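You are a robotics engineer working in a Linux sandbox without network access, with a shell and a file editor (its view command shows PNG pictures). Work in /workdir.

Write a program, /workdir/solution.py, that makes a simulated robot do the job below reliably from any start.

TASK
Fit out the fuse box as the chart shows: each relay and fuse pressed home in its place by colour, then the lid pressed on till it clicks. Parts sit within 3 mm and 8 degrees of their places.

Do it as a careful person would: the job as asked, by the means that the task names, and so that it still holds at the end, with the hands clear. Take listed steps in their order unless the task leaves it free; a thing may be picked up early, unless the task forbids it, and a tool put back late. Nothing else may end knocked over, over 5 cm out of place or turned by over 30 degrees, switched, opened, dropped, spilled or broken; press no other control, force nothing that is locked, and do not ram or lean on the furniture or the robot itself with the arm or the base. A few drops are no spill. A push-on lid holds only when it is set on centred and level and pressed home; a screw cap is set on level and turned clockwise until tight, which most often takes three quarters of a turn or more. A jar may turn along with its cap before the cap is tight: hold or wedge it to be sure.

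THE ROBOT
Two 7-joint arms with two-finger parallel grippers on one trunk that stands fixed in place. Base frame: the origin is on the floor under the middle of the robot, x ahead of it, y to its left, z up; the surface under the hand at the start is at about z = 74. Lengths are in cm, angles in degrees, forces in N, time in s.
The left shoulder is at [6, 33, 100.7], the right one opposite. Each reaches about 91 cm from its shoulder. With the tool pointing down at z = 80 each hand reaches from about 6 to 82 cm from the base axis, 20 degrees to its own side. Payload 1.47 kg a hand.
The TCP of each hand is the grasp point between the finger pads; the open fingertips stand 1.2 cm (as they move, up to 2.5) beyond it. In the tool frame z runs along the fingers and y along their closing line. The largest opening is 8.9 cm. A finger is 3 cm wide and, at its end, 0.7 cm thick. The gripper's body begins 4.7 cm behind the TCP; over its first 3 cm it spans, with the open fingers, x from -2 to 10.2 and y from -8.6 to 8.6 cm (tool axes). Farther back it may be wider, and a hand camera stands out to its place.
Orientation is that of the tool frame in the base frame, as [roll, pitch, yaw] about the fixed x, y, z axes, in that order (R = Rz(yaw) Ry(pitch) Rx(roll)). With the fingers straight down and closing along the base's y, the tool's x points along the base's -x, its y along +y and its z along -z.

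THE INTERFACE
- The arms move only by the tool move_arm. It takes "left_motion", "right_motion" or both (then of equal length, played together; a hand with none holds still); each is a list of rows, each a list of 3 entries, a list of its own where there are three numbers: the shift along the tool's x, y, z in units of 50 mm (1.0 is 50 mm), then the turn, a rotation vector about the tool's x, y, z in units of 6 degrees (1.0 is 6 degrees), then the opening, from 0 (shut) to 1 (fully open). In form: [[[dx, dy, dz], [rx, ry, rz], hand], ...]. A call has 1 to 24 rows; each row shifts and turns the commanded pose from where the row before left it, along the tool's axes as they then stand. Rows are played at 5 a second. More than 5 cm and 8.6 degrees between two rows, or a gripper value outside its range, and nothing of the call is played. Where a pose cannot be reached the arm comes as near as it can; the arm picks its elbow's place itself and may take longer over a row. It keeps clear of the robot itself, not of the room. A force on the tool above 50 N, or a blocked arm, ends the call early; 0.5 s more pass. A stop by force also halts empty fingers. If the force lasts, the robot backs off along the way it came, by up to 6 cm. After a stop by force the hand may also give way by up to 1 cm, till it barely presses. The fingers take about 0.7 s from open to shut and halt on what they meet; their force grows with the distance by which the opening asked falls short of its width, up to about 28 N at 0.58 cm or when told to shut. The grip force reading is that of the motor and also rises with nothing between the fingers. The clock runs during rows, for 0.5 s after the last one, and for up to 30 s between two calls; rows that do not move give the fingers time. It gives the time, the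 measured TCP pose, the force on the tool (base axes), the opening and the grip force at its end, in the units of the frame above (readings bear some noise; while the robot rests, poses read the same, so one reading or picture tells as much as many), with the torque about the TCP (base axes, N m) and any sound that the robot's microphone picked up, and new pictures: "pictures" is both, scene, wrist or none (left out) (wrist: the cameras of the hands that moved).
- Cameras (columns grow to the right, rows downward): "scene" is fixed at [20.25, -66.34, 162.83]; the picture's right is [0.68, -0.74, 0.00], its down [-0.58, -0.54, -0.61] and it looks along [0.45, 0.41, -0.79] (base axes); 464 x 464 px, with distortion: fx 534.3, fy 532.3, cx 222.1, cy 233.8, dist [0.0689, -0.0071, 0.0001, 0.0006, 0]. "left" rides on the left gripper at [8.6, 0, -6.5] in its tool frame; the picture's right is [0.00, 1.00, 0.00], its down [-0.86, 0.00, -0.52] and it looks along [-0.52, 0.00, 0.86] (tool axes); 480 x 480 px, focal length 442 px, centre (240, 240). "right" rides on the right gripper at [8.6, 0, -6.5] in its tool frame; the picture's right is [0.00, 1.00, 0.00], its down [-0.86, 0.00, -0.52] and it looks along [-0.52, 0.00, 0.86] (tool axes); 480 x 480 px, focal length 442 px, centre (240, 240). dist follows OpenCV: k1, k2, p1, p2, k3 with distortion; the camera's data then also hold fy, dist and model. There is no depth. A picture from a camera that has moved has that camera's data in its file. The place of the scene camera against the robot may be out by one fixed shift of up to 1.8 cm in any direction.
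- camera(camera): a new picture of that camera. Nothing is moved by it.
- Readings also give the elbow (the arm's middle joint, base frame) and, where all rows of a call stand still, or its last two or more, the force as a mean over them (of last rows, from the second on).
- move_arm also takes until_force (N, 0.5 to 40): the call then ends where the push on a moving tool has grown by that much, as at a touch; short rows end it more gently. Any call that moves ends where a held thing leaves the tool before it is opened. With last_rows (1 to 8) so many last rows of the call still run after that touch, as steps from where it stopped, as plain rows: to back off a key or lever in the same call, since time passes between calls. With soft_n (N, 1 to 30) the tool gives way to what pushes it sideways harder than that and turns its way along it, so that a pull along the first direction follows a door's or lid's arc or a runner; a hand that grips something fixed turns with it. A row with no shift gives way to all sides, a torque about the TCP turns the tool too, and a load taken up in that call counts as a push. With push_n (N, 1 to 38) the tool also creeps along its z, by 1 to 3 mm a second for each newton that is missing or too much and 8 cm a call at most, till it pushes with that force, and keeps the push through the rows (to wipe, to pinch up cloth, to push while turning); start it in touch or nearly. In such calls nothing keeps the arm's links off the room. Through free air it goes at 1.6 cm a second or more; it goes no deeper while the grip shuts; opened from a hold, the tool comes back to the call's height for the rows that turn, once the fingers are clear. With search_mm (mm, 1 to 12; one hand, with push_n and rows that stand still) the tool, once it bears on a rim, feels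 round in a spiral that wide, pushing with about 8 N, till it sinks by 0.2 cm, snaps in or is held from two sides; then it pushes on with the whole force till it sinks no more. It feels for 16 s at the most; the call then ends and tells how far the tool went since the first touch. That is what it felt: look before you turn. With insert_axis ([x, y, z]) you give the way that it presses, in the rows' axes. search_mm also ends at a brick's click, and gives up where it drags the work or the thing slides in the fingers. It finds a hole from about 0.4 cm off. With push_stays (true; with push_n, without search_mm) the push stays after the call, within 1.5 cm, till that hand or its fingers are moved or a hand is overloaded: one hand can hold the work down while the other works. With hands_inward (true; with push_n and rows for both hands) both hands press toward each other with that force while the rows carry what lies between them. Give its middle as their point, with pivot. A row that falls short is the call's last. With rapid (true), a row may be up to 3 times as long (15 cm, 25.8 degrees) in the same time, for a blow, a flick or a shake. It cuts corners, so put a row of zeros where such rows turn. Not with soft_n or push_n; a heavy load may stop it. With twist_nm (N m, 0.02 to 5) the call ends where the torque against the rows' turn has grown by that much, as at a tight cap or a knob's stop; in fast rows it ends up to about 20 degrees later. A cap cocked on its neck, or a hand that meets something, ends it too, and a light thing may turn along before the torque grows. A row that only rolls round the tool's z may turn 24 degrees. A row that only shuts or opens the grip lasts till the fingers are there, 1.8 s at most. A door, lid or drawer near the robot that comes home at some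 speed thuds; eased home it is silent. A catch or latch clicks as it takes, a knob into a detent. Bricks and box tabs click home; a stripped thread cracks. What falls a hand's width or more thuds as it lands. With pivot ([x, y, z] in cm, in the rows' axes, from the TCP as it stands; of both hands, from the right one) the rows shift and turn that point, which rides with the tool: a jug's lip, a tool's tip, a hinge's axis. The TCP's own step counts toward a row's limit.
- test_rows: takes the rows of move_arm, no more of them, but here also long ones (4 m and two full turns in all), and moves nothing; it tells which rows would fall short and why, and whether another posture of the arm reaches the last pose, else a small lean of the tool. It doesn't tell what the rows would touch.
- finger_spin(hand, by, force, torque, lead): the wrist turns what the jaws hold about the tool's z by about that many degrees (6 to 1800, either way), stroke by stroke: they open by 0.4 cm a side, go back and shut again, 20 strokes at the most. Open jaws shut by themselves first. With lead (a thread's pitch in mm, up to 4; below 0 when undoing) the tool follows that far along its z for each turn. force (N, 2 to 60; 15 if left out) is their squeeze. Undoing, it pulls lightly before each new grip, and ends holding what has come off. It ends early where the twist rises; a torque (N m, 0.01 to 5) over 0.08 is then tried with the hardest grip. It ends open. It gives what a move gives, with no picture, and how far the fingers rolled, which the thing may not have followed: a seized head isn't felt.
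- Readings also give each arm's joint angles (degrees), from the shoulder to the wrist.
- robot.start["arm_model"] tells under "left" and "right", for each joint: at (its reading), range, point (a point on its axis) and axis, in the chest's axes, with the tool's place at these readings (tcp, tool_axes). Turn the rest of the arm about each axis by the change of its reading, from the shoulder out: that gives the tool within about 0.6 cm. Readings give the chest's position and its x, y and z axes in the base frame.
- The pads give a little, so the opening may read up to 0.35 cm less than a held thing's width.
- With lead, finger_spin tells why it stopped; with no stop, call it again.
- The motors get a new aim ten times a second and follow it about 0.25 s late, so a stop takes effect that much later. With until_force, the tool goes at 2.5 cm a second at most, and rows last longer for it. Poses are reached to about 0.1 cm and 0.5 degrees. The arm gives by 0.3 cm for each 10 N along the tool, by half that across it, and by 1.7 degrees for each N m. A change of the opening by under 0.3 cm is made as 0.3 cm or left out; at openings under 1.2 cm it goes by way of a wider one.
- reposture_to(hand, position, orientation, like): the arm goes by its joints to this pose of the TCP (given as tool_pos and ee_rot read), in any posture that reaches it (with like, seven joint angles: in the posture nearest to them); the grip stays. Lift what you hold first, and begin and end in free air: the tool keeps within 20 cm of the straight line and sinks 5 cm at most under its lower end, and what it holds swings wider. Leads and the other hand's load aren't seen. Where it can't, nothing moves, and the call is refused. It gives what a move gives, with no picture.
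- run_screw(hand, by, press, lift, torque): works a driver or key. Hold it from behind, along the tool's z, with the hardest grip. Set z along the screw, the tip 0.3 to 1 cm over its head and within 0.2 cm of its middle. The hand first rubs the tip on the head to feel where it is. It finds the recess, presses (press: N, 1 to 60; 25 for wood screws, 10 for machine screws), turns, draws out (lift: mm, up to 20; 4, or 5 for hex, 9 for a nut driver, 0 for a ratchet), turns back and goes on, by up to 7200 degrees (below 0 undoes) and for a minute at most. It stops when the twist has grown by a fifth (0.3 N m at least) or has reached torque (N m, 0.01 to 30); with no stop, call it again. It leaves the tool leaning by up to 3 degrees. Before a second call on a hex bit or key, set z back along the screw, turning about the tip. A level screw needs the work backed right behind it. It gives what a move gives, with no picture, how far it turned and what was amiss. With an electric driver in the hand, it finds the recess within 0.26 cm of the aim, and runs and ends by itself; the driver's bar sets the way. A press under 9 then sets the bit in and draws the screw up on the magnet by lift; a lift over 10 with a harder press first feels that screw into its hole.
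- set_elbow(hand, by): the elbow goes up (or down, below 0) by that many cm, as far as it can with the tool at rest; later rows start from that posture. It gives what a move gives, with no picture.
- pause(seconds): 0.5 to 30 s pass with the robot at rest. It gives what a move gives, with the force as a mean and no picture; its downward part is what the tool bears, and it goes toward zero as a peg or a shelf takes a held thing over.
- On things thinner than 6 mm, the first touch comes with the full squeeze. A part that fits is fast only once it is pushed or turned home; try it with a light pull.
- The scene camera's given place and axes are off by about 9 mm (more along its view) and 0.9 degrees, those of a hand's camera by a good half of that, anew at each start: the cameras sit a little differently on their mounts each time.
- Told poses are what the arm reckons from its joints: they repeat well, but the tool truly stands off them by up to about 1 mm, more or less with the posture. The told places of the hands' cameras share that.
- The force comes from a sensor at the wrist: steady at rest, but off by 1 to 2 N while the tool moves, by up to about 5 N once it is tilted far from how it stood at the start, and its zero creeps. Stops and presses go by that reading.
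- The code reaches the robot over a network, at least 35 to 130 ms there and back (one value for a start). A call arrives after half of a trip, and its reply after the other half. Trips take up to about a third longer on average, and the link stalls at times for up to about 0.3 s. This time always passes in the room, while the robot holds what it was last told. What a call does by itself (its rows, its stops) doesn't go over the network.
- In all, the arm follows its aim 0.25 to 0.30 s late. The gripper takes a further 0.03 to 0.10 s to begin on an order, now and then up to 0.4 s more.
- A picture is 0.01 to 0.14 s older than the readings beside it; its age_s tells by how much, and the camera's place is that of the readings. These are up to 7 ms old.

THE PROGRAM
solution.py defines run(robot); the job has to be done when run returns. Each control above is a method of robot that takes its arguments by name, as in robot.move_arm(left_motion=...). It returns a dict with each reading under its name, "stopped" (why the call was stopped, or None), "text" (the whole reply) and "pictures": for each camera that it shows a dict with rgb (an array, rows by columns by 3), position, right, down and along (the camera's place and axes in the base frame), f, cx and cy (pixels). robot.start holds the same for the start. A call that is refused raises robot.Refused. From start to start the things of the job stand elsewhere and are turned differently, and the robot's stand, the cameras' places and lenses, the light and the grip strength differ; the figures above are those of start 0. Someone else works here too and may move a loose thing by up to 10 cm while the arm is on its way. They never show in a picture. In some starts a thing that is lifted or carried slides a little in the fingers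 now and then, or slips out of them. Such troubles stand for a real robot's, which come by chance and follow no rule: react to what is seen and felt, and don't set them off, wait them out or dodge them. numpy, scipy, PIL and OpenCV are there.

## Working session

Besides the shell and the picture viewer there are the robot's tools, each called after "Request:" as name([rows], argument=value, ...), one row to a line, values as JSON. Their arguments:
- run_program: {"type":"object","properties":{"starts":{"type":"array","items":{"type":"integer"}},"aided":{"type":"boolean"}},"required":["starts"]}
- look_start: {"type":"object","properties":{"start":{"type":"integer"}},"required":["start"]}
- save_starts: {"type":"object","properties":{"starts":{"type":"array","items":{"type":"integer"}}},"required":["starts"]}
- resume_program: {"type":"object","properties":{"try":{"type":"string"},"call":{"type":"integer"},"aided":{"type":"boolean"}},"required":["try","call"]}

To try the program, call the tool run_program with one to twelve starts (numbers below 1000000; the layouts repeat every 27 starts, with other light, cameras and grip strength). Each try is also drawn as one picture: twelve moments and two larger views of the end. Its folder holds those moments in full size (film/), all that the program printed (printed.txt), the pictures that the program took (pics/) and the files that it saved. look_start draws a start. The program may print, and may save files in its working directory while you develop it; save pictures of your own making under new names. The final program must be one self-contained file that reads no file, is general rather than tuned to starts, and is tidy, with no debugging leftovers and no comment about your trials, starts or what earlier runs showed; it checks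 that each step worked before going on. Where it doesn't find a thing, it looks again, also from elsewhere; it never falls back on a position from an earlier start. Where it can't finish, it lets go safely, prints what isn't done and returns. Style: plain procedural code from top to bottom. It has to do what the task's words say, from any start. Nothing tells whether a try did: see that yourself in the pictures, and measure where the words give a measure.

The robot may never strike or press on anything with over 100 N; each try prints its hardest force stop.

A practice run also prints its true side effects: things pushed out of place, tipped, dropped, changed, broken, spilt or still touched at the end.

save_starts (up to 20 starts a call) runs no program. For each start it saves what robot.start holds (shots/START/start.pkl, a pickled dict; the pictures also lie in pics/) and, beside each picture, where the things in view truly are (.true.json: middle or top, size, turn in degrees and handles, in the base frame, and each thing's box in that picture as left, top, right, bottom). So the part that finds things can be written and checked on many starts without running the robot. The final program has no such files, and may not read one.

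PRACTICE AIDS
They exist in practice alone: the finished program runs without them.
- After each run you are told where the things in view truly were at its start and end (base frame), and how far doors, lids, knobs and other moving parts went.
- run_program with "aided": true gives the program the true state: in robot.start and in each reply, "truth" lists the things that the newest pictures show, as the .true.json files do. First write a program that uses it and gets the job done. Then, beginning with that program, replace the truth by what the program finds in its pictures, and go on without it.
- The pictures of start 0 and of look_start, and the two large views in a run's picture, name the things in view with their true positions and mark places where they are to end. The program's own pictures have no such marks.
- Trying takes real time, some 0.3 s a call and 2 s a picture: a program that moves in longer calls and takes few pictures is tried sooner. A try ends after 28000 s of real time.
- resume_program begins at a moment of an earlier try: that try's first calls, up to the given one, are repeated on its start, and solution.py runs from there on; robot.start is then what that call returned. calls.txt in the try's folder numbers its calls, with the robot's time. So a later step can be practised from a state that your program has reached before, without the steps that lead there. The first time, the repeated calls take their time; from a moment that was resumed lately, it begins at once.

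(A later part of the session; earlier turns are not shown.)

```bash
cd /workdir && cat src/e_parts.py
```

```text
# ---------------------------------------------------------------- finding fuses and relays

# The ways in which a fuse can rest: how it is turned, and how unlikely that is.
FUSE_RESTS = {"flat": (about_x(87), 0), "upright": (np.eye(4), 0), "on end": (about_y(90), 0.8),
              "upside down": (about_x(180), 0.8)}
# For each way in which a relay can rest, the turns that are tried and those that leave its outline much the same.
RELAY_RESTS = {
    "flat": ([about_z(yaw) @ about_x(90) for yaw in range(0, 180, 6)], [about_y(turn) for turn in range(0, 360, 90)]),
    "upright": ([about_z(yaw) for yaw in range(0, 90, 6)], [about_z(turn) for turn in range(0, 360, 90)]),
    "upside down": ([about_z(yaw) @ about_x(180) for yaw in range(0, 90, 6)], [np.eye(4)]),
    "askew": ([about_z(yaw) @ about_x(lean) @ about_z(roll)
               for yaw, lean, roll in product(range(0, 360, 10), (20, 33, 45), (0, 22, 45, 68))],
              [about_x(turn) for turn in range(0, 360, 90)] + [about_y(90), about_y(-90)])}
# The middles of a cube's twelve ridges, and points along each.
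RIDGES = np.array([np.roll((0, a, b), axis) for axis, a, b in product(range(3), (-1, 1), (-1, 1))])
RIDGE_POINTS = RIDGES[:, None] + (RIDGES == 0)[:, None] * np.linspace(-0.85, 0.85, 8)[:, None]
# Where the two lines of print lie on a relay's top.
WORDS = cv2.GaussianBlur(sum((np.abs(grid(1.15, 1.15, 0.05) - (x, 0, 0)) < (half_x, half_y, 1)).all(2)
                             for x, half_x, half_y in ((0.38, 0.26, 1), (-0.62, 0.17, 0.85))).astype(np.float32),
                         (0, 0), 1.5)


def bounds(shape):
    return np.min(shape, (0, 1)), np.max(shape, (0, 1))


@cache
def middle_of(kind):
    return np.mean(bounds(BODY[kind]), 0)


def spot_of(thing):
    return apply(thing.pose, middle_of(thing.kind))


def lowest(pose, shape):
    return min(apply(pose, corners(block))[:, 2].min() for block in shape)


def resting(kind, turn, spot, level):
    """The pose of a thing that rests at this level, turned so, with its body's middle over the spot."""
    x, y = np.subtract(spot[:2], apply(turn, middle_of(kind))[:2])
    return shift(x, y, level - lowest(turn, BODY[kind] + BELOW[kind])) @ turn


def is_over(point, pose, shape, margin=0.0):
    return pose is not None and (np.abs(apply(inverse(pose), point)[:2]) < bounds(shape)[1][:2] + margin).all()


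def new_thing(kind, colour, pose, rest, **more):
    return SimpleNamespace(kind=kind, colour=colour, pose=pose, rest=rest, shape=BODY[kind] + BELOW[kind], **more)


def placed(job, view, pixel, kind, turn):
    """The pose of a part that is turned so and rests where a pixel shows it: on the table, the rack or the box."""
    pose = resting(kind, turn, (0, 0), 0)
    above, level = apply(pose, middle_of(kind))[2], job.table
    for holder, shape in ((job.box, BOX_PLATE), (job.rack, RACK_BODY), (job.box, BOX_BODY)):
        top = holder[2, 3] + bounds(shape)[1][2]
        if is_over(on_level(view, pixel, top + above), holder, shape):
            level = top
    return shift(*on_level(view, pixel, level + above)[:2], level) @ pose


def cut_out(view, pixel, radius):
    """The part of a picture around a pixel, and the slice that it takes up."""
    left, top = np.maximum(np.subtract(pixel, radius), 0).astype(int)
    window = np.s_[top:int(pixel[1] + radius), left:int(pixel[0] + radius)]
    return SimpleNamespace(rgb=view.rgb[window], pose=view.pose, focal=view.focal, scale=view.scale,
                           middle=view.middle - (left, top)), window


def fuse_likeness(view, body, metal, pose):
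    """How well a pose explains the pixels of a fuse's colour and those of bare metal, in square cm."""
    inside = silhouette(view, pose, BODY["fuse"])
    blades = silhouette(view, pose, BELOW["fuse"]) & ~inside
    return (2 * body[inside].sum() - inside.sum() + metal[blades].sum()) / view.scale ** 2


def first_fuse_poses(job, view, pixel, rest):
    """Poses, turned all round, of a fuse that rests in this way; an upright one stands in the rack or the box."""
    if rest != "upright":
        return [placed(job, view, pixel, "fuse", about_z(yaw) @ FUSE_RESTS[rest][0]) for yaw in range(0, 360, 15)]
    for holder, shape in ((job.rack, RACK_BODY), (job.box, BOX_BODY)):
        spot = on_level(view, pixel, holder[2, 3] + 1.2)
        if is_over(spot, holder, shape):
            return [shift(*spot[:2], holder[2, 3]) @ about_z(heading(holder[:, 0]))]
    return []


def fit_fuse(job, view, pixel, body, metal):
    """The best account of a fuse at a pixel, from the pixels of its colour."""
    near, window = cut_out(view, pixel, 5 * view.scale)
    rate, fits = partial(fuse_likeness, near, body[window], metal[window]), []
    for rest, (_, unlikely) in FUSE_RESTS.items():
        guesses = first_fuse_poses(job, view, pixel, rest)
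        for _ in range(2 if rest == "flat" else bool(guesses)):
            pose = max(guesses, key=rate)
            guesses = [other for other in guesses if other[:3, 2] @ pose[:3, 2] < 0.6]
            for reach in (0.6, 0.25):
                pose, share = fit_outline(near, body[window], pose, BODY["fuse"], shift(*apply(pose, middle_of("fuse"))),
                                          (0.5, 0.5, 0, 0, 0, 15), reach * view.scale)
                pose = max((turned_about(apply(pose, middle_of("fuse")), (0, 0, yaw)) @ pose
                            for yaw in (0, 90, 180, 270)), key=rate)
            score = rate(pose) + 2 * share - unlikely
            fits.append(SimpleNamespace(kind="fuse", score=score, rest=rest, pose=pose, share=share,
                                        is_good=share > 0.4 and score > (1 if rest == "upright" else 2.5)))
    return max(fits, key=lambda fit: fit.score)


def edge_field(job, view, family):
    """The edges that may be a relay's, weak and strong alike, each as the cosine and sine of twice its direction."""
    logs = np.log(cv2.GaussianBlur(view.rgb, (0, 0), 0.9) + 12)
    slope = (cv2.Sobel(logs, -1, 1, 0) + 1j * cv2.Sobel(logs, -1, 0, 1)) / 8
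    field = (slope ** 2).mean(2) / ((np.abs(slope) ** 2).mean(2) + 0.03 ** 2)
    grooves = cv2.morphologyEx(view.light.astype(np.float32), cv2.MORPH_BLACKHAT, disc(0.5 * view.scale)) > 0.4
    foreign = [view.masks[other] for other in FAMILIES if other not in ("plain", family)]
    foreign.append(grooves & silhouette(view, job.rack, [((-4.4, -9, 0), (4.4, 9, 0))]))
    field[(cv2.dilate(np.any(foreign, 0).astype(np.uint8), disc(5)) > 0) | accounted_for(job, view)] = 0
    return np.dstack([field.real, field.imag]).astype(np.float32)


def trace(view, edges, poses, reach, step):
    """Shifts poses of a relay about; gives the largest share of its ridges that lies on edges, and that pose."""
    half, moves, best = np.ptp(BODY["relay"][0], axis=0) / 2, grid(reach, reach, step).reshape(-1, 3), (-1, None)
    for pose in poses:
        spot = apply(pose, middle_of("relay"))
        shown = (RIDGES * ((view.pose[:3, 3] - spot) @ pose[:3, :3]) > half).any(1)
        pixels = project(view, apply(pose, middle_of("relay") + half * RIDGE_POINTS[shown]))
        runs = (pixels[:, -1] - pixels[:, 0]) @ (1, 1j)
        wanted = np.repeat(-runs ** 2 / np.abs(runs) / np.abs(runs).sum(), pixels.shape[1]) / pixels.shape[1]
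        found = sample(edges, pixels.reshape(-1, 2) + (project(view, spot + moves) - project(view, spot))[:, None])
        shares = found[..., 0] @ wanted.real + found[..., 1] @ wanted.imag
        if shares.max() > best[0]:
            best = shares.max(), shift(*moves[shares.argmax()]) @ pose
    return best


def words_match(view, pose):
    """How well a relay's top shows its two lines of print the right way up."""
    face = sample(view.rgb[..., 1], project(view, apply(pose @ shift(0, 0, 2.55), grid(1.15, 1.15, 0.05))))
    ink = cv2.GaussianBlur(np.abs(face - np.median(face)), (0, 0), 4, sigmaY=1)
    return float(np.mean((ink - ink.mean()) * (WORDS - WORDS.mean())) / WORDS.std() / (ink.std() + 1.5))


def relay_likeness(view, busy, pose):
    """How well a pose explains where edges crowd: they do at a relay's pins and print, but not on its sides."""
    eye = apply(inverse(pose), view.pose[:3, 3])
    marked = silhouette(view, pose, BELOW["relay"])
    if eye[2] > 0:
        marked &= ~silhouette(view, pose, BODY["relay"], 0.12)
    if eye[2] > 4:
        marked |= silhouette(view, pose, [((-1, -1, 2.55), (1, 1, 2.55))])
    nearest_side = about_z(90 * round(heading(eye) / 90))
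    plain = silhouette(view, pose @ nearest_side, [((1.4, -1, 0.4), (1.4, 1, 2.15))])
    plain &= eye @ nearest_side[:3, 0] > 0.6 * length(eye)
    return ((busy[marked] - 0.3).sum() - 0.5 * busy[plain].sum()) / view.scale ** 2


def fit_relay(job, view, pixel, edges, reach=1.5):
    """The best account of a relay near a pixel, from the picture's edges."""
    soft, fits = cv2.GaussianBlur(edges, (0, 0), 0.07 * view.scale), []
    busy = np.linalg.norm(edges, axis=2) * ~view.masks["wood"]
    for rest, (turns, twins) in RELAY_RESTS.items():
        if rest == "askew" and (view.scale < 15 or max(fit.share for fit in fits) > 0.6):
            break
        rough = trace(view, soft, [placed(job, view, pixel, "relay", turn) for turn in turns], reach, 0.15)[1]
        play_room = (-1, 0, 1) if rest == "askew" else (0,)
        for twin in twins:
            pose = rough @ shift(*middle_of("relay")) @ twin @ shift(*-middle_of("relay"))
            for step in (1.5, 1, 0.5, 0.25):
                spot = apply(pose, middle_of("relay"))
                nearby = [shift(*(view.pose[:3, 3] - spot) * 0.03 * step * nearer)
                          @ turned_about(spot, 2.5 * step * np.array(turn)) @ pose
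                          for nearer, *turn in product(play_room, play_room, play_room, (-1, 0, 1))]
                pose = trace(view, soft, nearby, 0.15 * step, 0.05 * step)[1]
            share = trace(view, edges, [pose], 0, 1)[0] - 0.05 * (rest == "askew")
            score = 5 * share + relay_likeness(view, busy, pose) + (4 * words_match(view, pose) - 1) * (rest == "upright")
            fits.append(SimpleNamespace(kind="relay", score=score, rest=rest, pose=pose, share=share,
                                        is_good=share > 0.33 and score > 2))
    return max(fits, key=lambda fit: fit.score)


def accounted_for(job, view):
    """The pixels of the fingers, the chart, the lid and the fitted parts."""
    taken = own_fingers(view) | silhouette(view, job.chart, [((0, -21, -0.3), (31, 21, 0))], 0.4)
    for thing in list(job.fitted.values()) + [thing for thing in job.loose if thing.kind == "lid"]:
        taken |= silhouette(view, thing.pose, thing.shape if thing.kind == "lid" else BODY[thing.kind], 0.25)
    return taken


def part_masks(job, view):
    """For each family of colour the pixels that may belong to a loose part, and those of known surroundings."""
    box, rack = partial(silhouette, view, job.box), partial(silhouette, view, job.rack)
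    taken = accounted_for(job, view)
    masks = {family: view.masks[family] & ~taken for family in FAMILIES}
    masks["blue"] |= view.masks["navy"] & ~taken & ~box(BOX_SHAPE, 0.5)
    masks["red"] &= ~box(BOX_STUDS, 0.2)
    masks["plain"] &= ~(view.masks["plate"] & box(BOX_PLATE, 0.3)) & ~box(BOX_BOLTS)
    masks["plain"] &= ~box(BOX_BODY + BOX_STUDS, 0.25) | view.masks["pale"]
    masks["plain"] &= ~rack(RACK_SHAPE, 0.15) | view.masks["dark"]
    masks["known"] = view.masks["wood"] | taken | box(BOX_SHAPE) | rack(RACK_SHAPE)
    return masks


def may_be(view, family, kind, pixels):
    """Whether pixels are not too light or too dark for this kind: rust is orange on a fuse and brown on a relay."""
    bright = np.percentile(view.red_light[pixels], 70)
    return family != "rust" or (bright > -0.05 if kind == "fuse" else bright < 0.2)


def colour_name(family, kind, shade):
    if family == "rust":
        return "orange" if kind == "fuse" else "brown"
    return SHADES[np.searchsorted((-0.3, 0.42), shade)] if family == "plain" else family


def new_part(view, family, fit):
    """The part that a fit stands for. Print must not lighten a black relay, nor shadows darken a white one."""
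    middling, bright = np.percentile(view.light[silhouette(view, fit.pose, BODY[fit.kind], -0.1)], (50, 75))
    shade, sight = middling if middling < -0.3 else bright, fit.pose[:3, 3] - view.pose[:3, 3]
    return new_thing(fit.kind, colour_name(family, fit.kind, shade), fit.pose, fit.rest, family=family, shade=shade,
                     doubt=(length(sight) + 2 * length(sight[:2])) / fit.share)


def find_parts(job, view):
    """The loose fuses and relays that stand out in a picture by their colour."""
    masks, scale, parts = part_masks(job, view), view.scale, []
    metal = np.where(masks["plain"] & view.masks["pale"], 1.0, -1.0 * ~view.masks["pale"])
    for family, kinds in FAMILIES.items():
        gap, thick = (1.2, 0.35) if "fuse" in kinds else (0.5, 1.4)
        body = tidied(tidied(masks[family], 0, 2 * ("relay" in kinds)), gap * scale, thick * scale)
        left = body.copy()
        for _ in range(10):
            depth = cv2.distanceTransform(np.pad(left, 1).astype(np.uint8), cv2.DIST_L2, 3)[1:-1, 1:-1]
            if depth.max() < 0.6 * thick * scale:
                break
            pixels, pixel = np.argwhere(left)[:, ::-1], np.array(cv2.minMaxLoc(depth)[3])
            for _ in range(4):
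                near = pixels[np.linalg.norm(pixels - pixel, axis=1) < 2 * scale]
                pixel = near.mean(0)
            patch = tuple(near.T[::-1])
            left[patch] = False
            likely = [kind for kind in kinds if may_be(view, family, kind, patch)]
            if depth.max() > 3 * scale or not likely:
                labels = cv2.connectedComponents(body.astype(np.uint8))[1]
                left &= labels != labels[patch][0]
            elif in_picture(view, near, 0.3 * scale).all():
                fits = [fit_fuse(job, view, pixel, body, metal) if kind == "fuse" else
                        fit_relay(job, view, pixel, edge_field(job, view, family)) for kind in likely]
                fit = max(fits, key=lambda fit: (body[silhouette(view, fit.pose, BODY[fit.kind])] - 0.5).sum())
                inside, around = (silhouette(view, fit.pose, BODY[fit.kind], grow) for grow in (0.2, 3))
                if fit.is_good and left[inside].sum() + len(near) > 0.25 * inside.sum() and masks["known"][around].mean() > 0.6:
                    left &= ~inside
                    parts.append(new_part(view, family, fit))
    return parts


def camouflage(job, colour):
    """The pose and the shape of the thing on which a black, grey or white relay does not stand out."""
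    return (job.box, BOX_BODY) if colour == "black" else (job.rack, RACK_BODY)


def find_camouflaged(job, view, colour):
    """A list with the relay that a picture's edges show on the box or on the rack, if there is one."""
    holder, shape = camouflage(job, colour)
    edges, (half_x, half_y, _) = edge_field(job, view, "plain"), bounds(shape)[1] - 2.1
    spots = product(*(np.linspace(-half, half, int(half / 2.1) + 2) for half in (half_x, half_y)), [1.4])
    fits = [fit_relay(job, view, pixel, edges, 2.1) for pixel in project(view, apply(holder, list(spots)))
            if in_picture(view, pixel, view.scale)]
    fits = [fit for fit in fits if fit.is_good and in_picture(view, project(view, fit.pose[:3, 3]))
            and view.masks["plain"][silhouette(view, fit.pose, BODY["relay"])].mean() > 0.75]
    return [new_part(view, "plain", max(fits, key=lambda fit: fit.score))] if fits else []


def shows_well(job, view, thing):
    """Whether a picture would show this thing clearly if it were where it is thought to be."""
    spot = spot_of(thing)
    sight = np.linspace(spot, view.pose[:3, 3], 40)[1:]
    return (in_picture(view, project(view, spot), 3 * pixels_per_cm(view, spot))
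            and length((sight[-1] - spot)[:2]) < 0.6 * (sight[-1] - spot)[2]
            and not (own_fingers(view) & silhouette(view, thing.pose, thing.shape, 0.3)).any()
            and clearance(sight, obstacles(job, thing)) > 0.5)


def note_parts(job, seen):
    """Enters parts in the list of loose ones, where they were not seen better before."""
    for part in seen:
        same = [old for old in job.loose if length((spot_of(old) - spot_of(part))[:2]) < 1.6 and old.kind != "lid"
                and (old.family == part.family or part.kind == old.kind == "relay")]
        if all(old.doubt > part.doubt for old in same):
            job.loose = [old for old in job.loose if all(old is not twin for twin in same)] + [part]
    plain = sorted((part for part in job.loose if part.family == "plain"), key=lambda part: part.shade)
    wanted = [colour for colour in SHADES if all(part.colour != colour for part in job.fitted.values())]
    if len(plain) == len(wanted):
        for part, colour in zip(plain, wanted):
            part.colour = colour


# ---------------------------------------------------------------- finding the large things

TABLE_MAP = grid(50, 85, 0.5) + (65, -10, 0)


def find_on_table(views, level, parts):
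    """The score and the pose of a thing, given as families of colour with the shapes that they fill.

    Each entry of parts has the family, the half sizes of its area and of the hole in that, and a weight.
    """
    maps = {family: np.zeros(TABLE_MAP.shape[:2], np.float32) for family, *_ in parts}
    count = np.full(TABLE_MAP.shape[:2], 1e-3, np.float32)
    for view in views:
        pixels = project(view, TABLE_MAP + (0, 0, level))
        shown = sample((~own_fingers(view)).astype(np.float32), pixels)
        count += shown
        for family in maps:
            maps[family] += shown * sample(view.masks[family].astype(np.float32), pixels)
    best = (0, None)
    for yaw in range(-90, 90, 3):
        spread, scores = np.abs(apply(about_z(-yaw), grid(17, 17, 0.5)))[..., :2], 0
        for family, outer, inner, weight in parts:
            area = ((spread < outer).all(2) & ~(spread < inner).all(2)).astype(np.float32)
            scores = scores + weight * cv2.filter2D(maps[family] / count, -1, area / area.sum())
        if scores.max() > best[0]:
            best = scores.max(), shift(*TABLE_MAP.reshape(-1, 3)[scores.argmax()][:2], level) @ about_z(yaw)
    return best


def find_box(job, views):
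    score, pose = find_on_table(views, job.table + BOX_HEIGHT, [
        ("dark", (6.5, 10.3), 0, 1), ("dark", (8.5, 12.5), (7.3, 11.2), -0.5),
        ("plate", (7, 13), (7, 11), 0.7), ("yellow", (3, 5), 0, -4)])
    return pose if score > 0.8 else None


def find_lid(job, views):
    score, pose = find_on_table(views, job.table + 4.4, [
        ("dark", (7.3, 11.1), (1.5, 4), 1), ("dark", (9, 13), (7.8, 11.6), -0.5), ("yellow", (2.5, 5), 0, 3)])
    return pose if score > 1.15 else None


def fit_lid(job, view):
    """The lid as its handle shows it from close by, or None; a handle that looks larger lies higher."""
    rough, handle = find_lid(job, [view]), tidied(view.masks["yellow"], 5, 5)
    if rough is None:
        return None
    fits = []
    for lift in range(9):
        pose = rough.copy()
        pose[:3, 3] = on_level(view, project(view, rough[:3, 3]), rough[2, 3] + lift)
        pose, share = fit_outline(view, handle, pose, BODY["lid"], pose, (1, 1, 0, 0, 0, 10), 16)
        fits.append((share + 0.1 * (lift == 0), lift, pose))
    share, lift, pose = max(fits, key=lambda fit: fit[0])
    return new_thing("lid", "black", pose, "askew" if lift else "upright", family=None) if share > 0.4 else None


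def find_rack(job, views):
    score, pose = find_on_table(views, job.table + RACK_HEIGHT, [
        ("pale", (4.5, 9.2), 0, 1), ("pale", (6.5, 11.2), (4.9, 9.6), -1.5), ("wood", (6.5, 11.2), (4.9, 9.6), 0.3)])
    return pose if score > 0.55 else None


def read_chart(job, view):
    """The chart's pose and the colour that it shows at each place, or None."""
    coloured = np.any([view.masks[family] for family, kinds in FAMILIES.items() if "fuse" in kinds], 0)
    blobs = [cv2.moments(cv2.convexHull(ring)) for ring in
             cv2.findContours(tidied(coloured, 9, 5).astype(np.uint8), cv2.RETR_EXTERNAL, cv2.CHAIN_APPROX_NONE)[0]]
    marks = np.array([(blob["m10"], blob["m01"]) / np.float64(blob["m00"]) for blob in blobs if 200 < blob["m00"] < 4000])
    drawn = apply(about_y(-CHART_LEAN), [point for name, point in CHART_PLACES.items() if name[0] == "F"])
    row = apply(about_y(-CHART_LEAN), CHART_PLACES["F3"])

    def misses(values):
        off = project(view, apply(shift(*values[:2], job.table) @ about_z(values[2]), drawn))[:, None] - marks
        return off[np.arange(len(drawn)), np.linalg.norm(off, axis=2).argmin(1)].ravel()

    if len(marks) < len(drawn):
        return None
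    guesses = []
    for first, last in product([on_level(view, mark, job.table + row[2]) for mark in marks], repeat=2):
        yaw = heading(first - last) - 90
        guesses.append((*((first + last) / 2 - apply(about_z(yaw), row))[:2], yaw))
    fit = least_squares(misses, min(guesses, key=lambda guess: length(misses(guess))))
    chart, colours = shift(*fit.x[:2], job.table) @ about_z(fit.x[2]) @ about_y(-CHART_LEAN), {}
    if np.abs(fit.fun).max() > 10:
        return None
    shades = {}
    for name, point in CHART_PLACES.items():
        kind = kind_at(name)
        pixels = project(view, apply(chart @ shift(*point), grid(1.9, 0.7 if kind == "fuse" else 1.9, 0.1))).reshape(-1, 2)
        if not in_picture(view, pixels).all():
            return None
        patch = tuple(np.round(pixels).astype(int).T[::-1])
        family = max((family for family in FAMILIES if kind in FAMILIES[family]), key=lambda f: view.masks[f][patch].sum())
        colours[name] = colour_name(family, kind, 0)
        if family == "plain":
            shades[name] = np.median(view.light[patch])
    colours.update(zip(sorted(shades, key=shades.get), SHADES))
    return chart, colours


def kind_at(place):
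    return {"F": "fuse", "R": "relay", "l": "lid"}[place[0]]
```

```bash
cd /workdir && cat src/f_box.py src/g_plan.py
```

```text
# ---------------------------------------------------------------- the box, which also calibrates the cameras

def outline_drawing(points, slots, blur):
    """How the slots' bright outlines look at these points of the box's top."""
    drawing = np.zeros(points.shape[:2], np.float32)
    for x, y, half_x, half_y in slots:
        off = np.maximum(np.abs(points[..., 0] - x) - half_x, np.abs(points[..., 1] - y) - half_y)
        drawing += np.exp(-0.5 * (off / blur) ** 2)
    return drawing


def best_match(image, drawing, step):
    """How well the drawing matches at best, and how far from the image's middle."""
    scores = cv2.matchTemplate(image, drawing, cv2.TM_CCOEFF_NORMED)
    row, column = np.add(np.unravel_index(scores[1:-1, 1:-1].argmax(), np.subtract(scores.shape, 2)), 1)
    fine = [np.clip((a - c) / min(2 * (a - 2 * b + c), -1e-6), -1, 1)
            for a, b, c in (scores[row - 1:row + 2, column], scores[row, column - 1:column + 2])]
    return scores[row, column], (np.add((row, column), fine) - np.subtract(scores.shape, 1) / 2) * step


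def match_slots(view, box, turns):
    """The pose, near the given one, at which the whole pattern of slots fits a picture best."""
    grey = view.rgb.mean(2)
    size = int(0.3 * view.focal / length(view.pose[:3, 3] - box[:3, 3])) * 2 + 1
    lines = np.minimum(cv2.morphologyEx(grey, cv2.MORPH_TOPHAT, np.ones((size, size))), 60)
    drawing = outline_drawing(grid(6, 9.2, 0.05), SLOTS, 0.1)
    fits = []
    for turn, farther in product(turns, np.arange(-2.4, 2.5, 0.6)):
        guess = shift(*farther * view.pose[:3, 2]) @ box @ about_z(turn)
        image = sample(lines, project(view, apply(guess, grid(8.5, 11.7, 0.05))))
        score, (x, y) = best_match(cv2.GaussianBlur(image, (0, 0), 1.5), drawing, 0.05)
        fits.append((score, guess @ shift(x, y, 0)))
    return max(fits, key=lambda fit: fit[0])[1]


def spot_slots(view, box, within):
    """The slots that a picture shows: their points on the box and their pixels."""
    grey, points, pixels = view.rgb.mean(2), [], []
    for x, y, a, b in SLOTS:
        patch = project(view, apply(box @ shift(x, y, 0), grid(a + 0.2 + within, b + 0.2 + within, 0.02)))
        drawing = outline_drawing(grid(a + 0.2, b + 0.2, 0.02), [(0, 0, a, b)], 0.05)
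        score, (dx, dy) = best_match(sample(grey, patch), drawing, 0.02)
        if score > 0.6 and in_picture(view, patch).all():
            points.append((x, y, 0))
            pixels.append(project(view, apply(box, (x + dx, y + dy, 0))))
    return np.reshape(points, (-1, 3)), np.reshape(pixels, (-1, 2))


def varied_viewpoints(job, hand, count):
    """Reachable views of the box that differ from each other as much as they can."""
    poses = [pose for distance in (21, 28, 34) for pose in viewpoints(job, hand, job.box[:3, 3], distance, (0, 20, 32, 44))]
    remote = np.array([length(pose[:3, 3] - job.box[:3, 3]) for pose in poses])
    traits = np.array([np.r_[pose[:3, 0], 2.5 * pose[:3, 2]] for pose in poses])
    novelty, chosen = np.full(len(poses), 9.0), []
    while len(chosen) < count and (novelty > 0).any():
        best = np.argmax(novelty / (remote + 15))
        novelty[best] = 0
        if can_reach(job, hand, poses[best]):
            chosen.append(poses[best])
            novelty = np.minimum(novelty, np.linalg.norm(traits - traits[best], axis=1))
    return sorted(chosen, key=lambda pose: twist_of(job, hand, pose))


def calibrate(job, hand):
    """Finds how the hand's camera sits on its mount, and gives the box's pose as this arm reckons it."""
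    sightings = []
    for pose in varied_viewpoints(job, hand, 7):
        try:
            view = look_from(job, hand, pose)
        except Setback:
            continue
        points, pixels = spot_slots(view, match_slots(view, job.box, (-1.5, 0, 1.5)), 0.36)
        if len(points) >= 12:
            sightings.append((view, points, pixels))
    if len(sightings) < 4:
        raise Setback(f"the {hand} camera does not see the box's slots")

    def misfit(values):
        box, errors = job.box @ shift(*values[6:9]) @ about_z(values[9]), []
        for view, points, pixels in sightings:
            view.pose = view.told @ nudge(values[:6])
            errors.append((project(view, apply(box, points)) - pixels).ravel())
        return np.concatenate(errors + [values[:6] * (4, 4, 2, 2, 2, 2)])

    fit = least_squares(misfit, least_squares(misfit, np.zeros(10)).x, loss="soft_l1")
    if np.median(np.abs(fit.fun)) > 1:
        raise Setback(f"the {hand} camera's pictures of the box do not agree")
    job.mount[hand] = nudge(fit.x[:6])
    return job.box @ shift(*fit.x[6:9]) @ about_z(fit.x[9])


# ---------------------------------------------------------------- planning

# How high the hand comes in over a grasp or a goal.
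HOVER = 4.8


def span_between_pads(thing, in_hand):
    """Where a thing's shape begins and ends along the closing line."""
    shape = thing.shape if abs(in_hand[1, 2]) > 0.7 else BODY[thing.kind]
    along = apply(in_hand, np.vstack([corners(block) for block in shape]))[:, 1]
    return along.min(), along.max()


def grasps(thing, axes=(0, 1, 2), tilts=range(-60, 61, 5), offsets=(0, -0.8, 0.8, -1.5, 1.5), rises=(0, 0.4, 0.8)):
    """Ways to take a thing as it rests: its pose in the tool's frame, and how poor that hold is."""
    low, high = bounds(BODY[thing.kind])
    bulk = low + (high - low) * np.array(list(product(np.linspace(0.05, 0.95, 10), repeat=3)))
    floor = lowest(thing.pose, BODY[thing.kind]) + (GRIP_FOOT[thing.kind] if thing.rest == "upright" else 0.17)
    for axis, flip, tilt, offset, rise in product(axes, (90, -90), tilts, offsets, rises):
        if abs(thing.pose[2, axis]) > 0.5:
            continue
        tool = (shift(*spot_of(thing)) @ about_z(heading(thing.pose[:, axis]) + flip) @ POINTING_DOWN
                @ about_y(tilt) @ shift(offset, 0, 0))
        first, last = span_between_pads(thing, inverse(tool) @ thing.pose)
        tip = fingertip(last - first)
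        depth = (tool[2, 3] - 1.5 * abs(tool[2, 0]) - floor - rise) / -tool[2, 2]
        in_hand = inverse(tool @ shift(0, (first + last) / 2, depth - tip)) @ thing.pose
        x, _, z = apply(in_hand, bulk).T
        covered = np.mean((np.abs(x) < 1.5) & (z < tip) & (np.abs(x) + z < tip + 1.25))
        if covered > 0.08:
            yield in_hand, 0.2 / covered + 0.3 * abs(offset) + GRIP_COST[thing.kind][axis]


def room_for_hand(pose, opening, solids):
    """How much room the open fingers have beside things; below zero where the hand does not fit."""
    fingers = apply(pose, finger_skin(round(opening, 1)))
    if clearance(fingers, solids[:1]) < 0.1 or clearance(apply(pose, HAND_SKIN), solids, 1) < 0.7:
        return -1.0
    return clearance(fingers, solids[1:], 1) - 0.08


def cheapest(plans):
    return min(filter(None, plans), key=lambda plan: plan.cost, default=None)


def plan_move(job, hand, thing, holds, goals, skews=(0,)):
    """The easiest way for a hand to take a thing by one of the holds and bring it to one of the goals, or None.

    Each goal is a pose of the thing and a cost. A skew turns the open hand against the thing,
    which may then square up between the closing pads.
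    """
    solids, takes, best = obstacles(job, thing), [], SimpleNamespace(cost=np.inf)
    if not goals:
        return None
    poses, extras = map(np.array, zip(*goals))
    skewed = np.array([turned_about(spot_of(thing), (0, 0, skew)) @ thing.pose for skew in skews])
    for in_hand, poorness in holds:
        end_costs, starts = extras + awkwardness(job, hand, poses @ inverse(in_hand)), skewed @ inverse(in_hand)
        for grasp, cost in zip(starts, poorness + np.abs(skews) / 12 + awkwardness(job, hand, starts)):
            failures = sum(length(grasp - failed) < 0.9 for failed in job.failed_grasps)
            takes.append((cost + failures + end_costs, in_hand, grasp))
    for totals, in_hand, grasp in sorted(takes, key=lambda take: take[0].min()):
        if totals.min() >= best.cost - 0.25:
            break
        size = np.ptp(span_between_pads(thing, in_hand))
        gape = 2 * np.abs(span_between_pads(thing, inverse(grasp) @ thing.pose)).max()
        room, opening = max((min(room_for_hand(grasp, gape + 2 * gap, solids), gap), gape + 2 * gap) for gap in (0.6, 0.3))
        if room <= 0 or not all(can_reach(job, hand, pose) for pose in (grasp, raised(grasp, HOVER))):
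            continue
        for index in np.argsort(totals)[:6]:
            total, end = totals[index] + 0.15 / max(room, 0.05), poses[index] @ inverse(in_hand)
            if (total < best.cost and room_for_hand(end, size + 0.8, solids) > 0
                    and all(can_reach(job, hand, pose) for pose in (end, raised(end, HOVER)))):
                best = SimpleNamespace(cost=total, hand=hand, thing=thing, in_hand=in_hand, grasp=grasp,
                                       opening=opening, goal=poses[index])
    return best if best.cost < np.inf else None


def seats(job, hand, place):
    """The poses in which a thing sits right in its place; only relays have a right way round."""
    x, y = PLACES.get(place, (0, 0))
    seat = job.box_for[hand] @ shift(x, y, LID_SEAT if place == "lid" else 0)
    return [seat] if kind_at(place) == "relay" else [seat, seat @ about_z(180)]


def plan_fitting(job, thing, place):
    """Straight from where an upright thing stands into its place."""
    if thing.rest != "upright":
        return None
    holds = list(grasps(thing, (1,) if thing.kind == "fuse" else (0, 1), range(-45, 46, 5), (0, -0.8, 0.8), (0,)))
    return cheapest(plan_move(job, hand, thing, holds, [(seat, 0) for seat in seats(job, hand, place)]) for hand in OTHER)


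def fitting_hand(job):
    return min(OTHER, key=lambda hand: length(shoulder(job, hand) - job.box[:3, 3]))


def head_hold(depth):
    """A fuse's pose in a hand whose fingers reach this far over its head."""
    return shift(0, 0, fingertip(0.9) + bounds(BODY["fuse"])[1][2] - depth) @ POINTING_DOWN


def plan_handover(job, thing):
    """One hand takes a lying fuse by its ends and offers its head to the other one."""
    taker = fitting_hand(job)
    lies_clear = clearance(apply(thing.pose, skin(bounds(thing.shape), 0.4)), obstacles(job, thing)[1:]) > 0.05
    if thing.kind != "fuse" or thing.rest != "flat" or not lies_clear:
        return None
    offers = []
    for x, height in product((42, 46, 38), (9, 12, 15)):
        taking = shift(x, 0, job.table + height) @ about_x(-45 * SIDE[taker]) @ POINTING_DOWN
        if room_for_hand(raised(taking, -1.5), 3, obstacles(job)) > 0 and can_reach(job, taker, taking):
            offers += [(taking @ head_hold(0.9) @ about_z(turn), height / 20) for turn in (0, 180)]
    holds = [hold for hold in grasps(thing, (0,), (0,), (-1.6, 1.6), (0,)) if inverse(hold[0])[2, 3] < 0]
    return plan_move(job, OTHER[taker], thing, holds, offers)


def free_spots(job, thing):
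    """Places on the bare table, well away from other things, that are reached with ease; each with a cost."""
    solids, spots = obstacles(job, thing)[1:], []
    sideways, room = ((0, -18, 18), 7) if thing.kind != "lid" else ((45 * SIDE[fitting_hand(job)],), 15)
    for y in sideways:
        rated = [(room - clearance(offset[None] + (47, y, job.table), solids, room) + 0.1 * length(offset) + abs(y) / 60,
                  offset + (47, y, job.table)) for offset in grid(10, 8, 2).reshape(-1, 3)]
        spots.append(min(rated, key=lambda entry: entry[0]))
    return spots


def rest_of(kind, pose):
    if abs(pose[2, 2]) > 0.7:
        return "upright" if pose[2, 2] > 0 else "upside down"
    return "on end" if kind == "fuse" and abs(pose[2, 0]) > 0.7 else "flat"


def table_goals(thing, turn, spots):
    """Poses all round for a thing that is turned so; one that lies is best taken with its top toward the robot."""
    poses = [resting(thing.kind, about_z(yaw) @ turn, (0, 0), 0) for yaw in range(0, 360, 20)]
    return [(shift(*spot) @ pose, cost + 1 + pose[0, 2]) for (cost, spot), pose in product(spots, poses)]


def plan_regrip(job, thing):
    """To a free spot, turned over on the way if that brings the thing nearer to being fitted."""
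    spots, ways = free_spots(job, thing), {}
    for axis, quarter in product(range(3), (0,) if thing.kind == "lid" else (0, 90, -90)):
        if abs(thing.pose[2, axis]) < 0.5:
            turn = spin(thing.pose[:3, axis] * quarter) @ shift(*-thing.pose[:3, 3]) @ thing.pose
            skews = (0, -15, 15, -28, 28) if thing.rest == "flat" and not quarter else (0,)
            ways.setdefault(STEPS_LEFT[thing.kind][rest_of(thing.kind, turn)], []).append((axis, turn, skews))
    for steps in sorted(ways):
        if plan := cheapest(plan_move(job, hand, thing, grasps(thing, (axis,)), table_goals(thing, turn, spots), skews)
                            for hand, (axis, turn, skews) in product(OTHER, ways[steps])):
            return plan
    return None


def plan_putting_aside(job, hand):
    """A pose on the table for the thing that a hand holds."""
    thing, solids, goals = job.held[hand], obstacles(job), []
    spots = free_spots(job, thing)
    for turn in (np.eye(4), about_x(90), about_x(-90), about_y(90), about_y(-90), about_x(180)):
        steps = STEPS_LEFT[thing.kind].get(rest_of(thing.kind, turn), np.inf)
        goals += [(2 * steps + extra + awkwardness(job, hand, pose @ inverse(thing.in_hand)), pose)
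                  for pose, extra in table_goals(thing, turn, spots)]
    for drop, (cost, pose) in product((0, 0.4, 1), sorted(goals, key=lambda goal: goal[0])):
        end = raised(pose, drop) @ inverse(thing.in_hand)
        if cost < np.inf and room_for_hand(end, thing.size + 1.6, solids) > 0 and can_reach(job, hand, end):
            return raised(pose, drop)
    raise Setback(f"there is no place to put the {thing.colour} {thing.kind} down")


def next_step(job, thing, place):
    """What is best done with a thing now: the way to take it, and the action that follows."""
    if plan := plan_fitting(job, thing, place):
        return plan, fit_in
    if plan := plan_handover(job, thing):
        return plan, hand_over
    if plan := plan_regrip(job, thing):
        return plan, set_down
    raise Setback(f"the {thing.colour} {thing.kind} cannot be taken as it lies")
```

```bash
cd /workdir && cat src/h_hand.py src/i_main.py
```

```text
# ---------------------------------------------------------------- handling

def rise(job, hand, height):
    glide(job, hand, raised(tool_pose(job, hand), height), 1.0)


def creep_to(job, hand, goal):
    """Goes the last stretch gently; a touch just short of the goal will do, an earlier one is a setback."""
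    if glide(job, hand, goal, 0.5, until_force=6):
        settle(job, hand, goal)
    elif length((tool_pose(job, hand) - goal)[:3, 3]) < 0.4:
        glide(job, hand, tool_pose(job, hand) @ shift(0, 0, -0.1))
    else:
        raise Setback(f"the {hand} hand touched something on its way")


def close_on(job, hand, thing, in_hand, grasp):
    """Shuts the fingers on a thing that is to sit so in a hand at the pose grasp."""
    x, _, z = apply(inverse(tool_pose(job, hand)), grasp[:3, 3])
    square, skewed = (np.ptp(span_between_pads(thing, pose)) for pose in (in_hand, inverse(grasp) @ thing.pose))
    set_opening(job, hand, 0)
    if not square - 0.42 < width(job, hand) < skewed + 0.42:
        raise Setback(f"the {hand} hand has no proper grip on the {thing.colour} {thing.kind}")
    thing.in_hand, thing.size, job.held[hand] = shift(x, 0, z) @ in_hand, min(square, width(job, hand)), thing


def has_lost_grip(job, hand):
    return width(job, hand) < job.held[hand].size - 0.4


def check_grip(job, hand):
    if has_lost_grip(job, hand):
        raise Setback(f"the {job.held[hand].kind} slipped out of the {hand} hand")


def let_go(job, hand, gap=0.4):
    set_opening(job, hand, min(width(job, hand) + 2 * gap, FULL_OPENING))
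    job.held[hand] = None


def pick(job, plan):
    hand = plan.hand
    park(job, OTHER[hand])
    set_opening(job, hand, plan.opening)
    travel(job, hand, raised(plan.grasp, HOVER))
    creep_to(job, hand, plan.grasp)
    close_on(job, hand, plan.thing, plan.in_hand, plan.grasp)
    job.loose = [thing for thing in job.loose if thing is not plan.thing]
    plan.thing.doubt = np.inf
    rise(job, hand, HOVER)
    check_grip(job, hand)


def carry(job, hand, goal):
    """Brings the held thing to a pose in free air."""
    travel(job, hand, goal @ inverse(job.held[hand].in_hand))
    check_grip(job, hand)


def lower_onto_table(job, hand, goal):
    thing = job.held[hand]
    carry(job, hand, raised(goal, HOVER))
    end = goal @ inverse(thing.in_hand)
    if glide(job, hand, raised(end, 0.6), 0.5, until_force=4):
        glide(job, hand, raised(end, -0.1), 0.12, until_force=3)
    thing.pose = tool_pose(job, hand) @ thing.in_hand
    thing.rest = rest_of(thing.kind, thing.pose)
    job.loose.append(thing)
    let_go(job, hand, 0.8)
    rise(job, hand, HOVER)


def set_down(job, plan, place):
    pick(job, plan)
    lower_onto_table(job, plan.hand, plan.goal)


def push_down(job, hand, force, rows=10, **options):
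    play(job, hand, STAND_STILL * rows, push_n=force, insert_axis=(-tool_pose(job, hand)[2, :3]).tolist(), **options)


def press_home(job, hand):
    """Presses straight down, harder by small steps, till it clicks; then takes the load off."""
    for force in (10, 17, 22, 26, 29, 32, 34, 36, 38, 38, 38):
        if not job.clicked:
            push_down(job, hand, force, 5, soft_n=4)
    push_down(job, hand, 1, 6, soft_n=2)


def press_with_fingertips(job, thing):
    """Presses on a part's top with a shut hand; tells whether it is home then."""
    hand, top = fitting_hand(job), apply(thing.pose, (0, 0, bounds(BODY[thing.kind])[1][2]))
    poses = [shift(*top) @ about_z(yaw) @ POINTING_DOWN @ shift(0, 0, -0.4) @ about_y(tilt)
             @ shift(np.clip(tilt / 5, -1.1, 1.1), 0, 0.4 - fingertip(0))
             for yaw, tilt in product(range(0, 360, 30), range(-30, 31, 10))]
    pose = min(poses, key=lambda pose: awkwardness(job, hand, pose) + awkwardness(job, hand, raised(pose, HOVER)))
    park(job, OTHER[hand])
    set_opening(job, hand, 0)
    travel(job, hand, raised(pose, HOVER))
    creep_to(job, hand, raised(pose, 1.4))
    glide(job, hand, raised(pose, -0.3), 0.2, until_force=4)
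    if -0.2 < (tool_pose(job, hand) - pose)[2, 3] < 1:
        press_home(job, hand)
    is_home = job.clicked or abs((tool_pose(job, hand) - pose)[2, 3]) < 0.2
    rise(job, hand, HOVER)
    return is_home


def insert(job, hand, place, seat):
    """Sets the held thing into its place and presses it home."""
    thing = job.held[hand]
    carry(job, hand, raised(seat, HOVER))
    end = seat @ inverse(thing.in_hand)
    creep_to(job, hand, raised(end, job.box_for[hand][2, 3] - lowest(seat, thing.shape) + 0.7))
    check_grip(job, hand)
    job.clicked = False

    def has_entered():
        return job.clicked or tool_pose(job, hand)[2, 3] < end[2, 3] + 0.8

    if place == "lid":
        glide(job, hand, end, 0.15, until_force=4)
    for within in (4, 7):
        if not has_entered():
            push_down(job, hand, 30, search_mm=within)
    if not has_entered():
        raise Setback(f"the {thing.colour} {thing.kind} did not go into its place")
    if not job.clicked:
        press_home(job, hand)
    if place == "lid" and not job.clicked:
        raise Setback("the lid did not click")
    thing.pose, thing.rest = seat, "upright"
    let_go(job, hand)
    job.loose.append(thing)
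    rise(job, hand, HOVER)
    if not job.clicked and not press_with_fingertips(job, thing):
        raise Setback(f"the {thing.colour} {thing.kind} did not go home")
    job.fitted[place] = job.loose.pop()


def fit_in(job, plan, place):
    pick(job, plan)
    insert(job, plan.hand, place, plan.goal)


def easiest(job, hand, poses, in_hand):
    """Of a thing's poses, the one that suits a hand that holds it so."""
    return min(poses, key=lambda pose: awkwardness(job, hand, pose @ inverse(in_hand)))


def hand_over(job, plan, place):
    giver, taker, thing, in_hand = plan.hand, OTHER[plan.hand], plan.thing, head_hold(0.9)
    pick(job, plan)
    carry(job, giver, plan.goal)
    thing.pose = tool_pose(job, giver) @ thing.in_hand
    grasp = easiest(job, taker, [thing.pose, thing.pose @ about_z(180)], in_hand) @ inverse(in_hand)
    set_opening(job, taker, 2.4)
    travel(job, taker, grasp @ shift(0, 0, -HOVER))
    creep_to(job, taker, grasp)
    close_on(job, taker, thing, in_hand, grasp)
    let_go(job, giver, 0.8)
    glide(job, taker, grasp @ shift(0, 0, -HOVER - 1), 1.0)
    park(job, giver)
    insert(job, taker, place, easiest(job, taker, seats(job, taker, place), in_hand))


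def free_hands(job):
    """Gets both hands clear and empty: what they still hold is put on the table."""
    for hand in OTHER:
        if thing := job.held[hand]:
            play(job, hand, STAND_STILL * 2)
        if thing and has_lost_grip(job, hand):
            thing.pose = resting(thing.kind, np.eye(4), tool_pose(job, hand)[:3, 3], job.table)
            job.loose.append(thing)
            job.held[hand] = None
        if job.opening[hand] == 0 and not job.held[hand]:
            let_go(job, hand)
    for hand in sorted(OTHER, key=lambda hand: bool(job.held[hand])):
        if length((tool_pose(job, hand) - tool_pose(job, OTHER[hand]))[:3, 3]) < 7:
            glide(job, hand, tool_pose(job, hand) @ shift(0, 0, -HOVER - 1), 1.0)
        elif clearance(apply(tool_pose(job, hand), carried_skin(job, hand)), obstacles(job)) < 2:
            rise(job, hand, HOVER)
    for hand in OTHER:
        if job.held[hand]:
            park(job, OTHER[hand])
            lower_onto_table(job, hand, plan_putting_aside(job, hand))


# ---------------------------------------------------------------- the job

# Points of the table that are looked at from high up, and more for when something is not found.
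SURVEY = [(45, 22), (72, 22), (45, -3), (45, -30), (68, -5), (63, -30), (63, -55)]
WIDER_SURVEY = [(38, -58), (80, -50), (85, -15), (85, 15), (65, 45), (38, 45), (32, 10), (32, -20)]


def new_job(robot):
    job = SimpleNamespace(
        robot=robot, readings=dict(robot.start), arm_model=robot.start["arm_model"], table=74.0,
        chest=shift(*robot.start["chest position"]), box=None, rack=None, chart=None, colours={}, box_for={},
        loose=[], fitted={}, failed_grasps=[], clicked=False, setbacks=0, random=np.random.default_rng(0),
        opening=dict.fromkeys(OTHER, FULL_OPENING),
        held=dict.fromkeys(OTHER), tint=dict.fromkeys(OTHER), mount=dict.fromkeys(OTHER, np.eye(4)))
    job.camera_on_tool = {hand: inverse(tool_pose(job, hand)) @ told_camera(robot.start["pictures"][hand])
                          for hand in OTHER}
    return job


def hands_near(job, point):
    return sorted(OTHER, key=lambda hand: length(shoulder(job, hand) - point))


def overview(job, points):
    targets = [np.array([x, y, job.table]) for x, y in points]
    return [look_at(job, hands_near(job, target + (0, 4, 0)), target, 44) for target in targets]


def locate_chart(job):
    for ahead, aside in ((27, 3), (27, 18), (27, -12), (40, 3), (15, 3)):
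        target = apply(job.box, (ahead, aside, 8))
        if found := read_chart(job, look_at(job, hands_near(job, target), target, 50, slants=(48, 36), toward=0)):
            job.chart, job.colours = found
            return
    raise Setback("the chart cannot be read")


def get_ready(job):
    """Finds the box, the rack, the chart, the lid and the parts, and calibrates both hands' cameras."""
    views, job.loose = [], []
    for points in (SURVEY, WIDER_SURVEY):
        views += overview(job, points)
        job.box, job.rack, lid = find_box(job, views), find_rack(job, views), find_lid(job, views)
        if not any(pose is None for pose in (job.box, job.rack, lid)):
            break
    if job.box is None or job.rack is None:
        raise Setback("the fuse box or the rack cannot be found")
    if lid is not None:
        job.loose.append(new_thing("lid", "black", lid, "upright", family=None))
    locate_chart(job)
    view = look_at(job, hands_near(job, job.box[:3, 3]), job.box[:3, 3], 32)
    job.box = match_slots(view, job.box, np.arange(-7.5, 8, 1.5))
    job.box[2, 3] = job.table + BOX_HEIGHT
    for hand in hands_near(job, job.box[:3, 3]):
        job.box = job.box_for[hand] = calibrate(job, hand)
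    view = look_at(job, hands_near(job, job.rack[:3, 3]), job.rack[:3, 3], 26)
    job.rack = fit_outline(view, tidied(view.masks["pale"], 9, 0), job.rack, RACK_BODY, job.rack, (1, 1, 0, 0, 0, 5), 24)[0]
    for view in views + [view]:
        view.pose = view.told @ job.mount[view.hand]
        note_parts(job, find_parts(job, view))


def candidates(job, place):
    return [thing for thing in job.loose if thing.kind == kind_at(place) and thing.colour == job.colours[place]]


def look_closely(job, place):
    """A part for this place as it is seen from close by just now, or None if no more are known."""
    for _ in range(5):
        if not candidates(job, place):
            break
        thing = min(candidates(job, place), key=lambda part: 0 if part.doubt == np.inf else part.doubt)
        spot = spot_of(thing)
        view = look_at(job, hands_near(job, spot), spot, 21)
        seen = find_parts(job, view)
        if (thing.family == "plain" and is_over(spot, *camouflage(job, thing.colour), 2)
                and all(part.colour != thing.colour for part in seen)):
            seen += find_camouflaged(job, view, thing.colour)
        job.loose = [old for old in job.loose
                     if old is not thing and (old.kind == "lid" or not shows_well(job, view, old))]
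        note_parts(job, seen)
        for part in candidates(job, place):
            if any(part is other for other in seen) and length(spot_of(part) - spot) < 2.5:
                return part
    return None


def locate_part(job, place):
    """A part for this place: it is sought where it was last seen, and then ever more widely."""
    colour = job.colours[place]
    for points in ([], SURVEY, WIDER_SURVEY):
        for view in overview(job, points):
            note_parts(job, find_parts(job, view))
        if points and colour in SHADES and not candidates(job, place):
            job.loose.append(new_thing("relay", colour, camouflage(job, colour)[0], "upright", family="plain",
                                       shade=(-1, 0.2, 0.6)[SHADES.index(colour)], doubt=np.inf))
        if part := look_closely(job, place):
            return part
    raise Setback(f"no {colour} {kind_at(place)} can be found")


def locate_lid(job):
    """The lid as it is seen from close by just now."""
    known = next((thing.pose for thing in job.loose if thing.kind == "lid"), None)
    for points in ([], SURVEY, WIDER_SURVEY):
        pose = find_lid(job, overview(job, points)) if points else known
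        if pose is not None:
            spot = np.r_[pose[:2, 3], job.table + BOX_HEIGHT]
            if lid := fit_lid(job, look_at(job, hands_near(job, spot), spot, 34)):
                job.loose = [thing for thing in job.loose if thing.kind != "lid"] + [lid]
                return lid
    raise Setback("the lid cannot be found")


def work_on(job, place):
    """Takes the thing for a place one step nearer to being fitted."""
    thing = locate_lid(job) if place == "lid" else locate_part(job, place)
    plan, action = next_step(job, thing, place)
    job.failed_grasps.append(plan.grasp)
    action(job, plan, place)
    job.failed_grasps.pop()


def stands_in_place(view, part):
    """Whether a picture shows a fuse's colour, or a relay's words the right way up, where its top should be."""
    if part.kind == "relay":
        return words_match(view, part.pose) > 0.3
    top = project(view, apply(part.pose @ shift(0, 0, bounds(BODY["fuse"])[1][2]), grid(1.3, 0.35, 0.05)))
    return sample(view.masks[part.family].astype(np.float32), top).mean() > 0.25


def inspect_box(job):
    """Takes the parts that are not seen in their places, not even from close by, off the list of fitted ones."""
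    hands = hands_near(job, job.box[:3, 3])
    view = look_at(job, hands, job.box[:3, 3], 28)
    for place, part in list(job.fitted.items()):
        if not stands_in_place(view, part) and not stands_in_place(look_at(job, hands, spot_of(part), 21), part):
            print(f"{place}: the part is not seen in its place")
            job.loose.append(job.fitted.pop(place))


def withdraw(job):
    for hand in OTHER:
        park(job, hand)


def attempt(job, step, *arguments):
    """Does a step with free hands, and tells whether it worked."""
    try:
        free_hands(job)
        step(job, *arguments)
    except Setback as setback:
        print(*arguments, setback, sep=": ")
        job.setbacks += 1
        return False
    job.setbacks = 0
    return True


def fill_place(job, place):
    job.setbacks = 0
    for _ in range(14):
        if place not in job.fitted and job.setbacks < 6:
            attempt(job, work_on, place)


def run(robot):
    job = new_job(robot)
    if any(attempt(job, get_ready) for _ in range(3)):
        for _ in range(3):
            for place in PLACES:
                fill_place(job, place)
            if attempt(job, inspect_box) and all(place in job.fitted for place in PLACES):
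                fill_place(job, "lid")
                break
    if not any(attempt(job, withdraw) for _ in range(3)):
        for hand in OTHER:
            if job.held[hand]:
                glide(job, hand, raised(tool_pose(job, hand), -30), 0.4, until_force=4)
                let_go(job, hand, 0.8)
                rise(job, hand, HOVER)
    undone = [place for place in (*PLACES, "lid") if place not in job.fitted]
    print("Not fitted: " + ", ".join(undone) if undone else "The fuse box is fitted out and its lid is on.")
```

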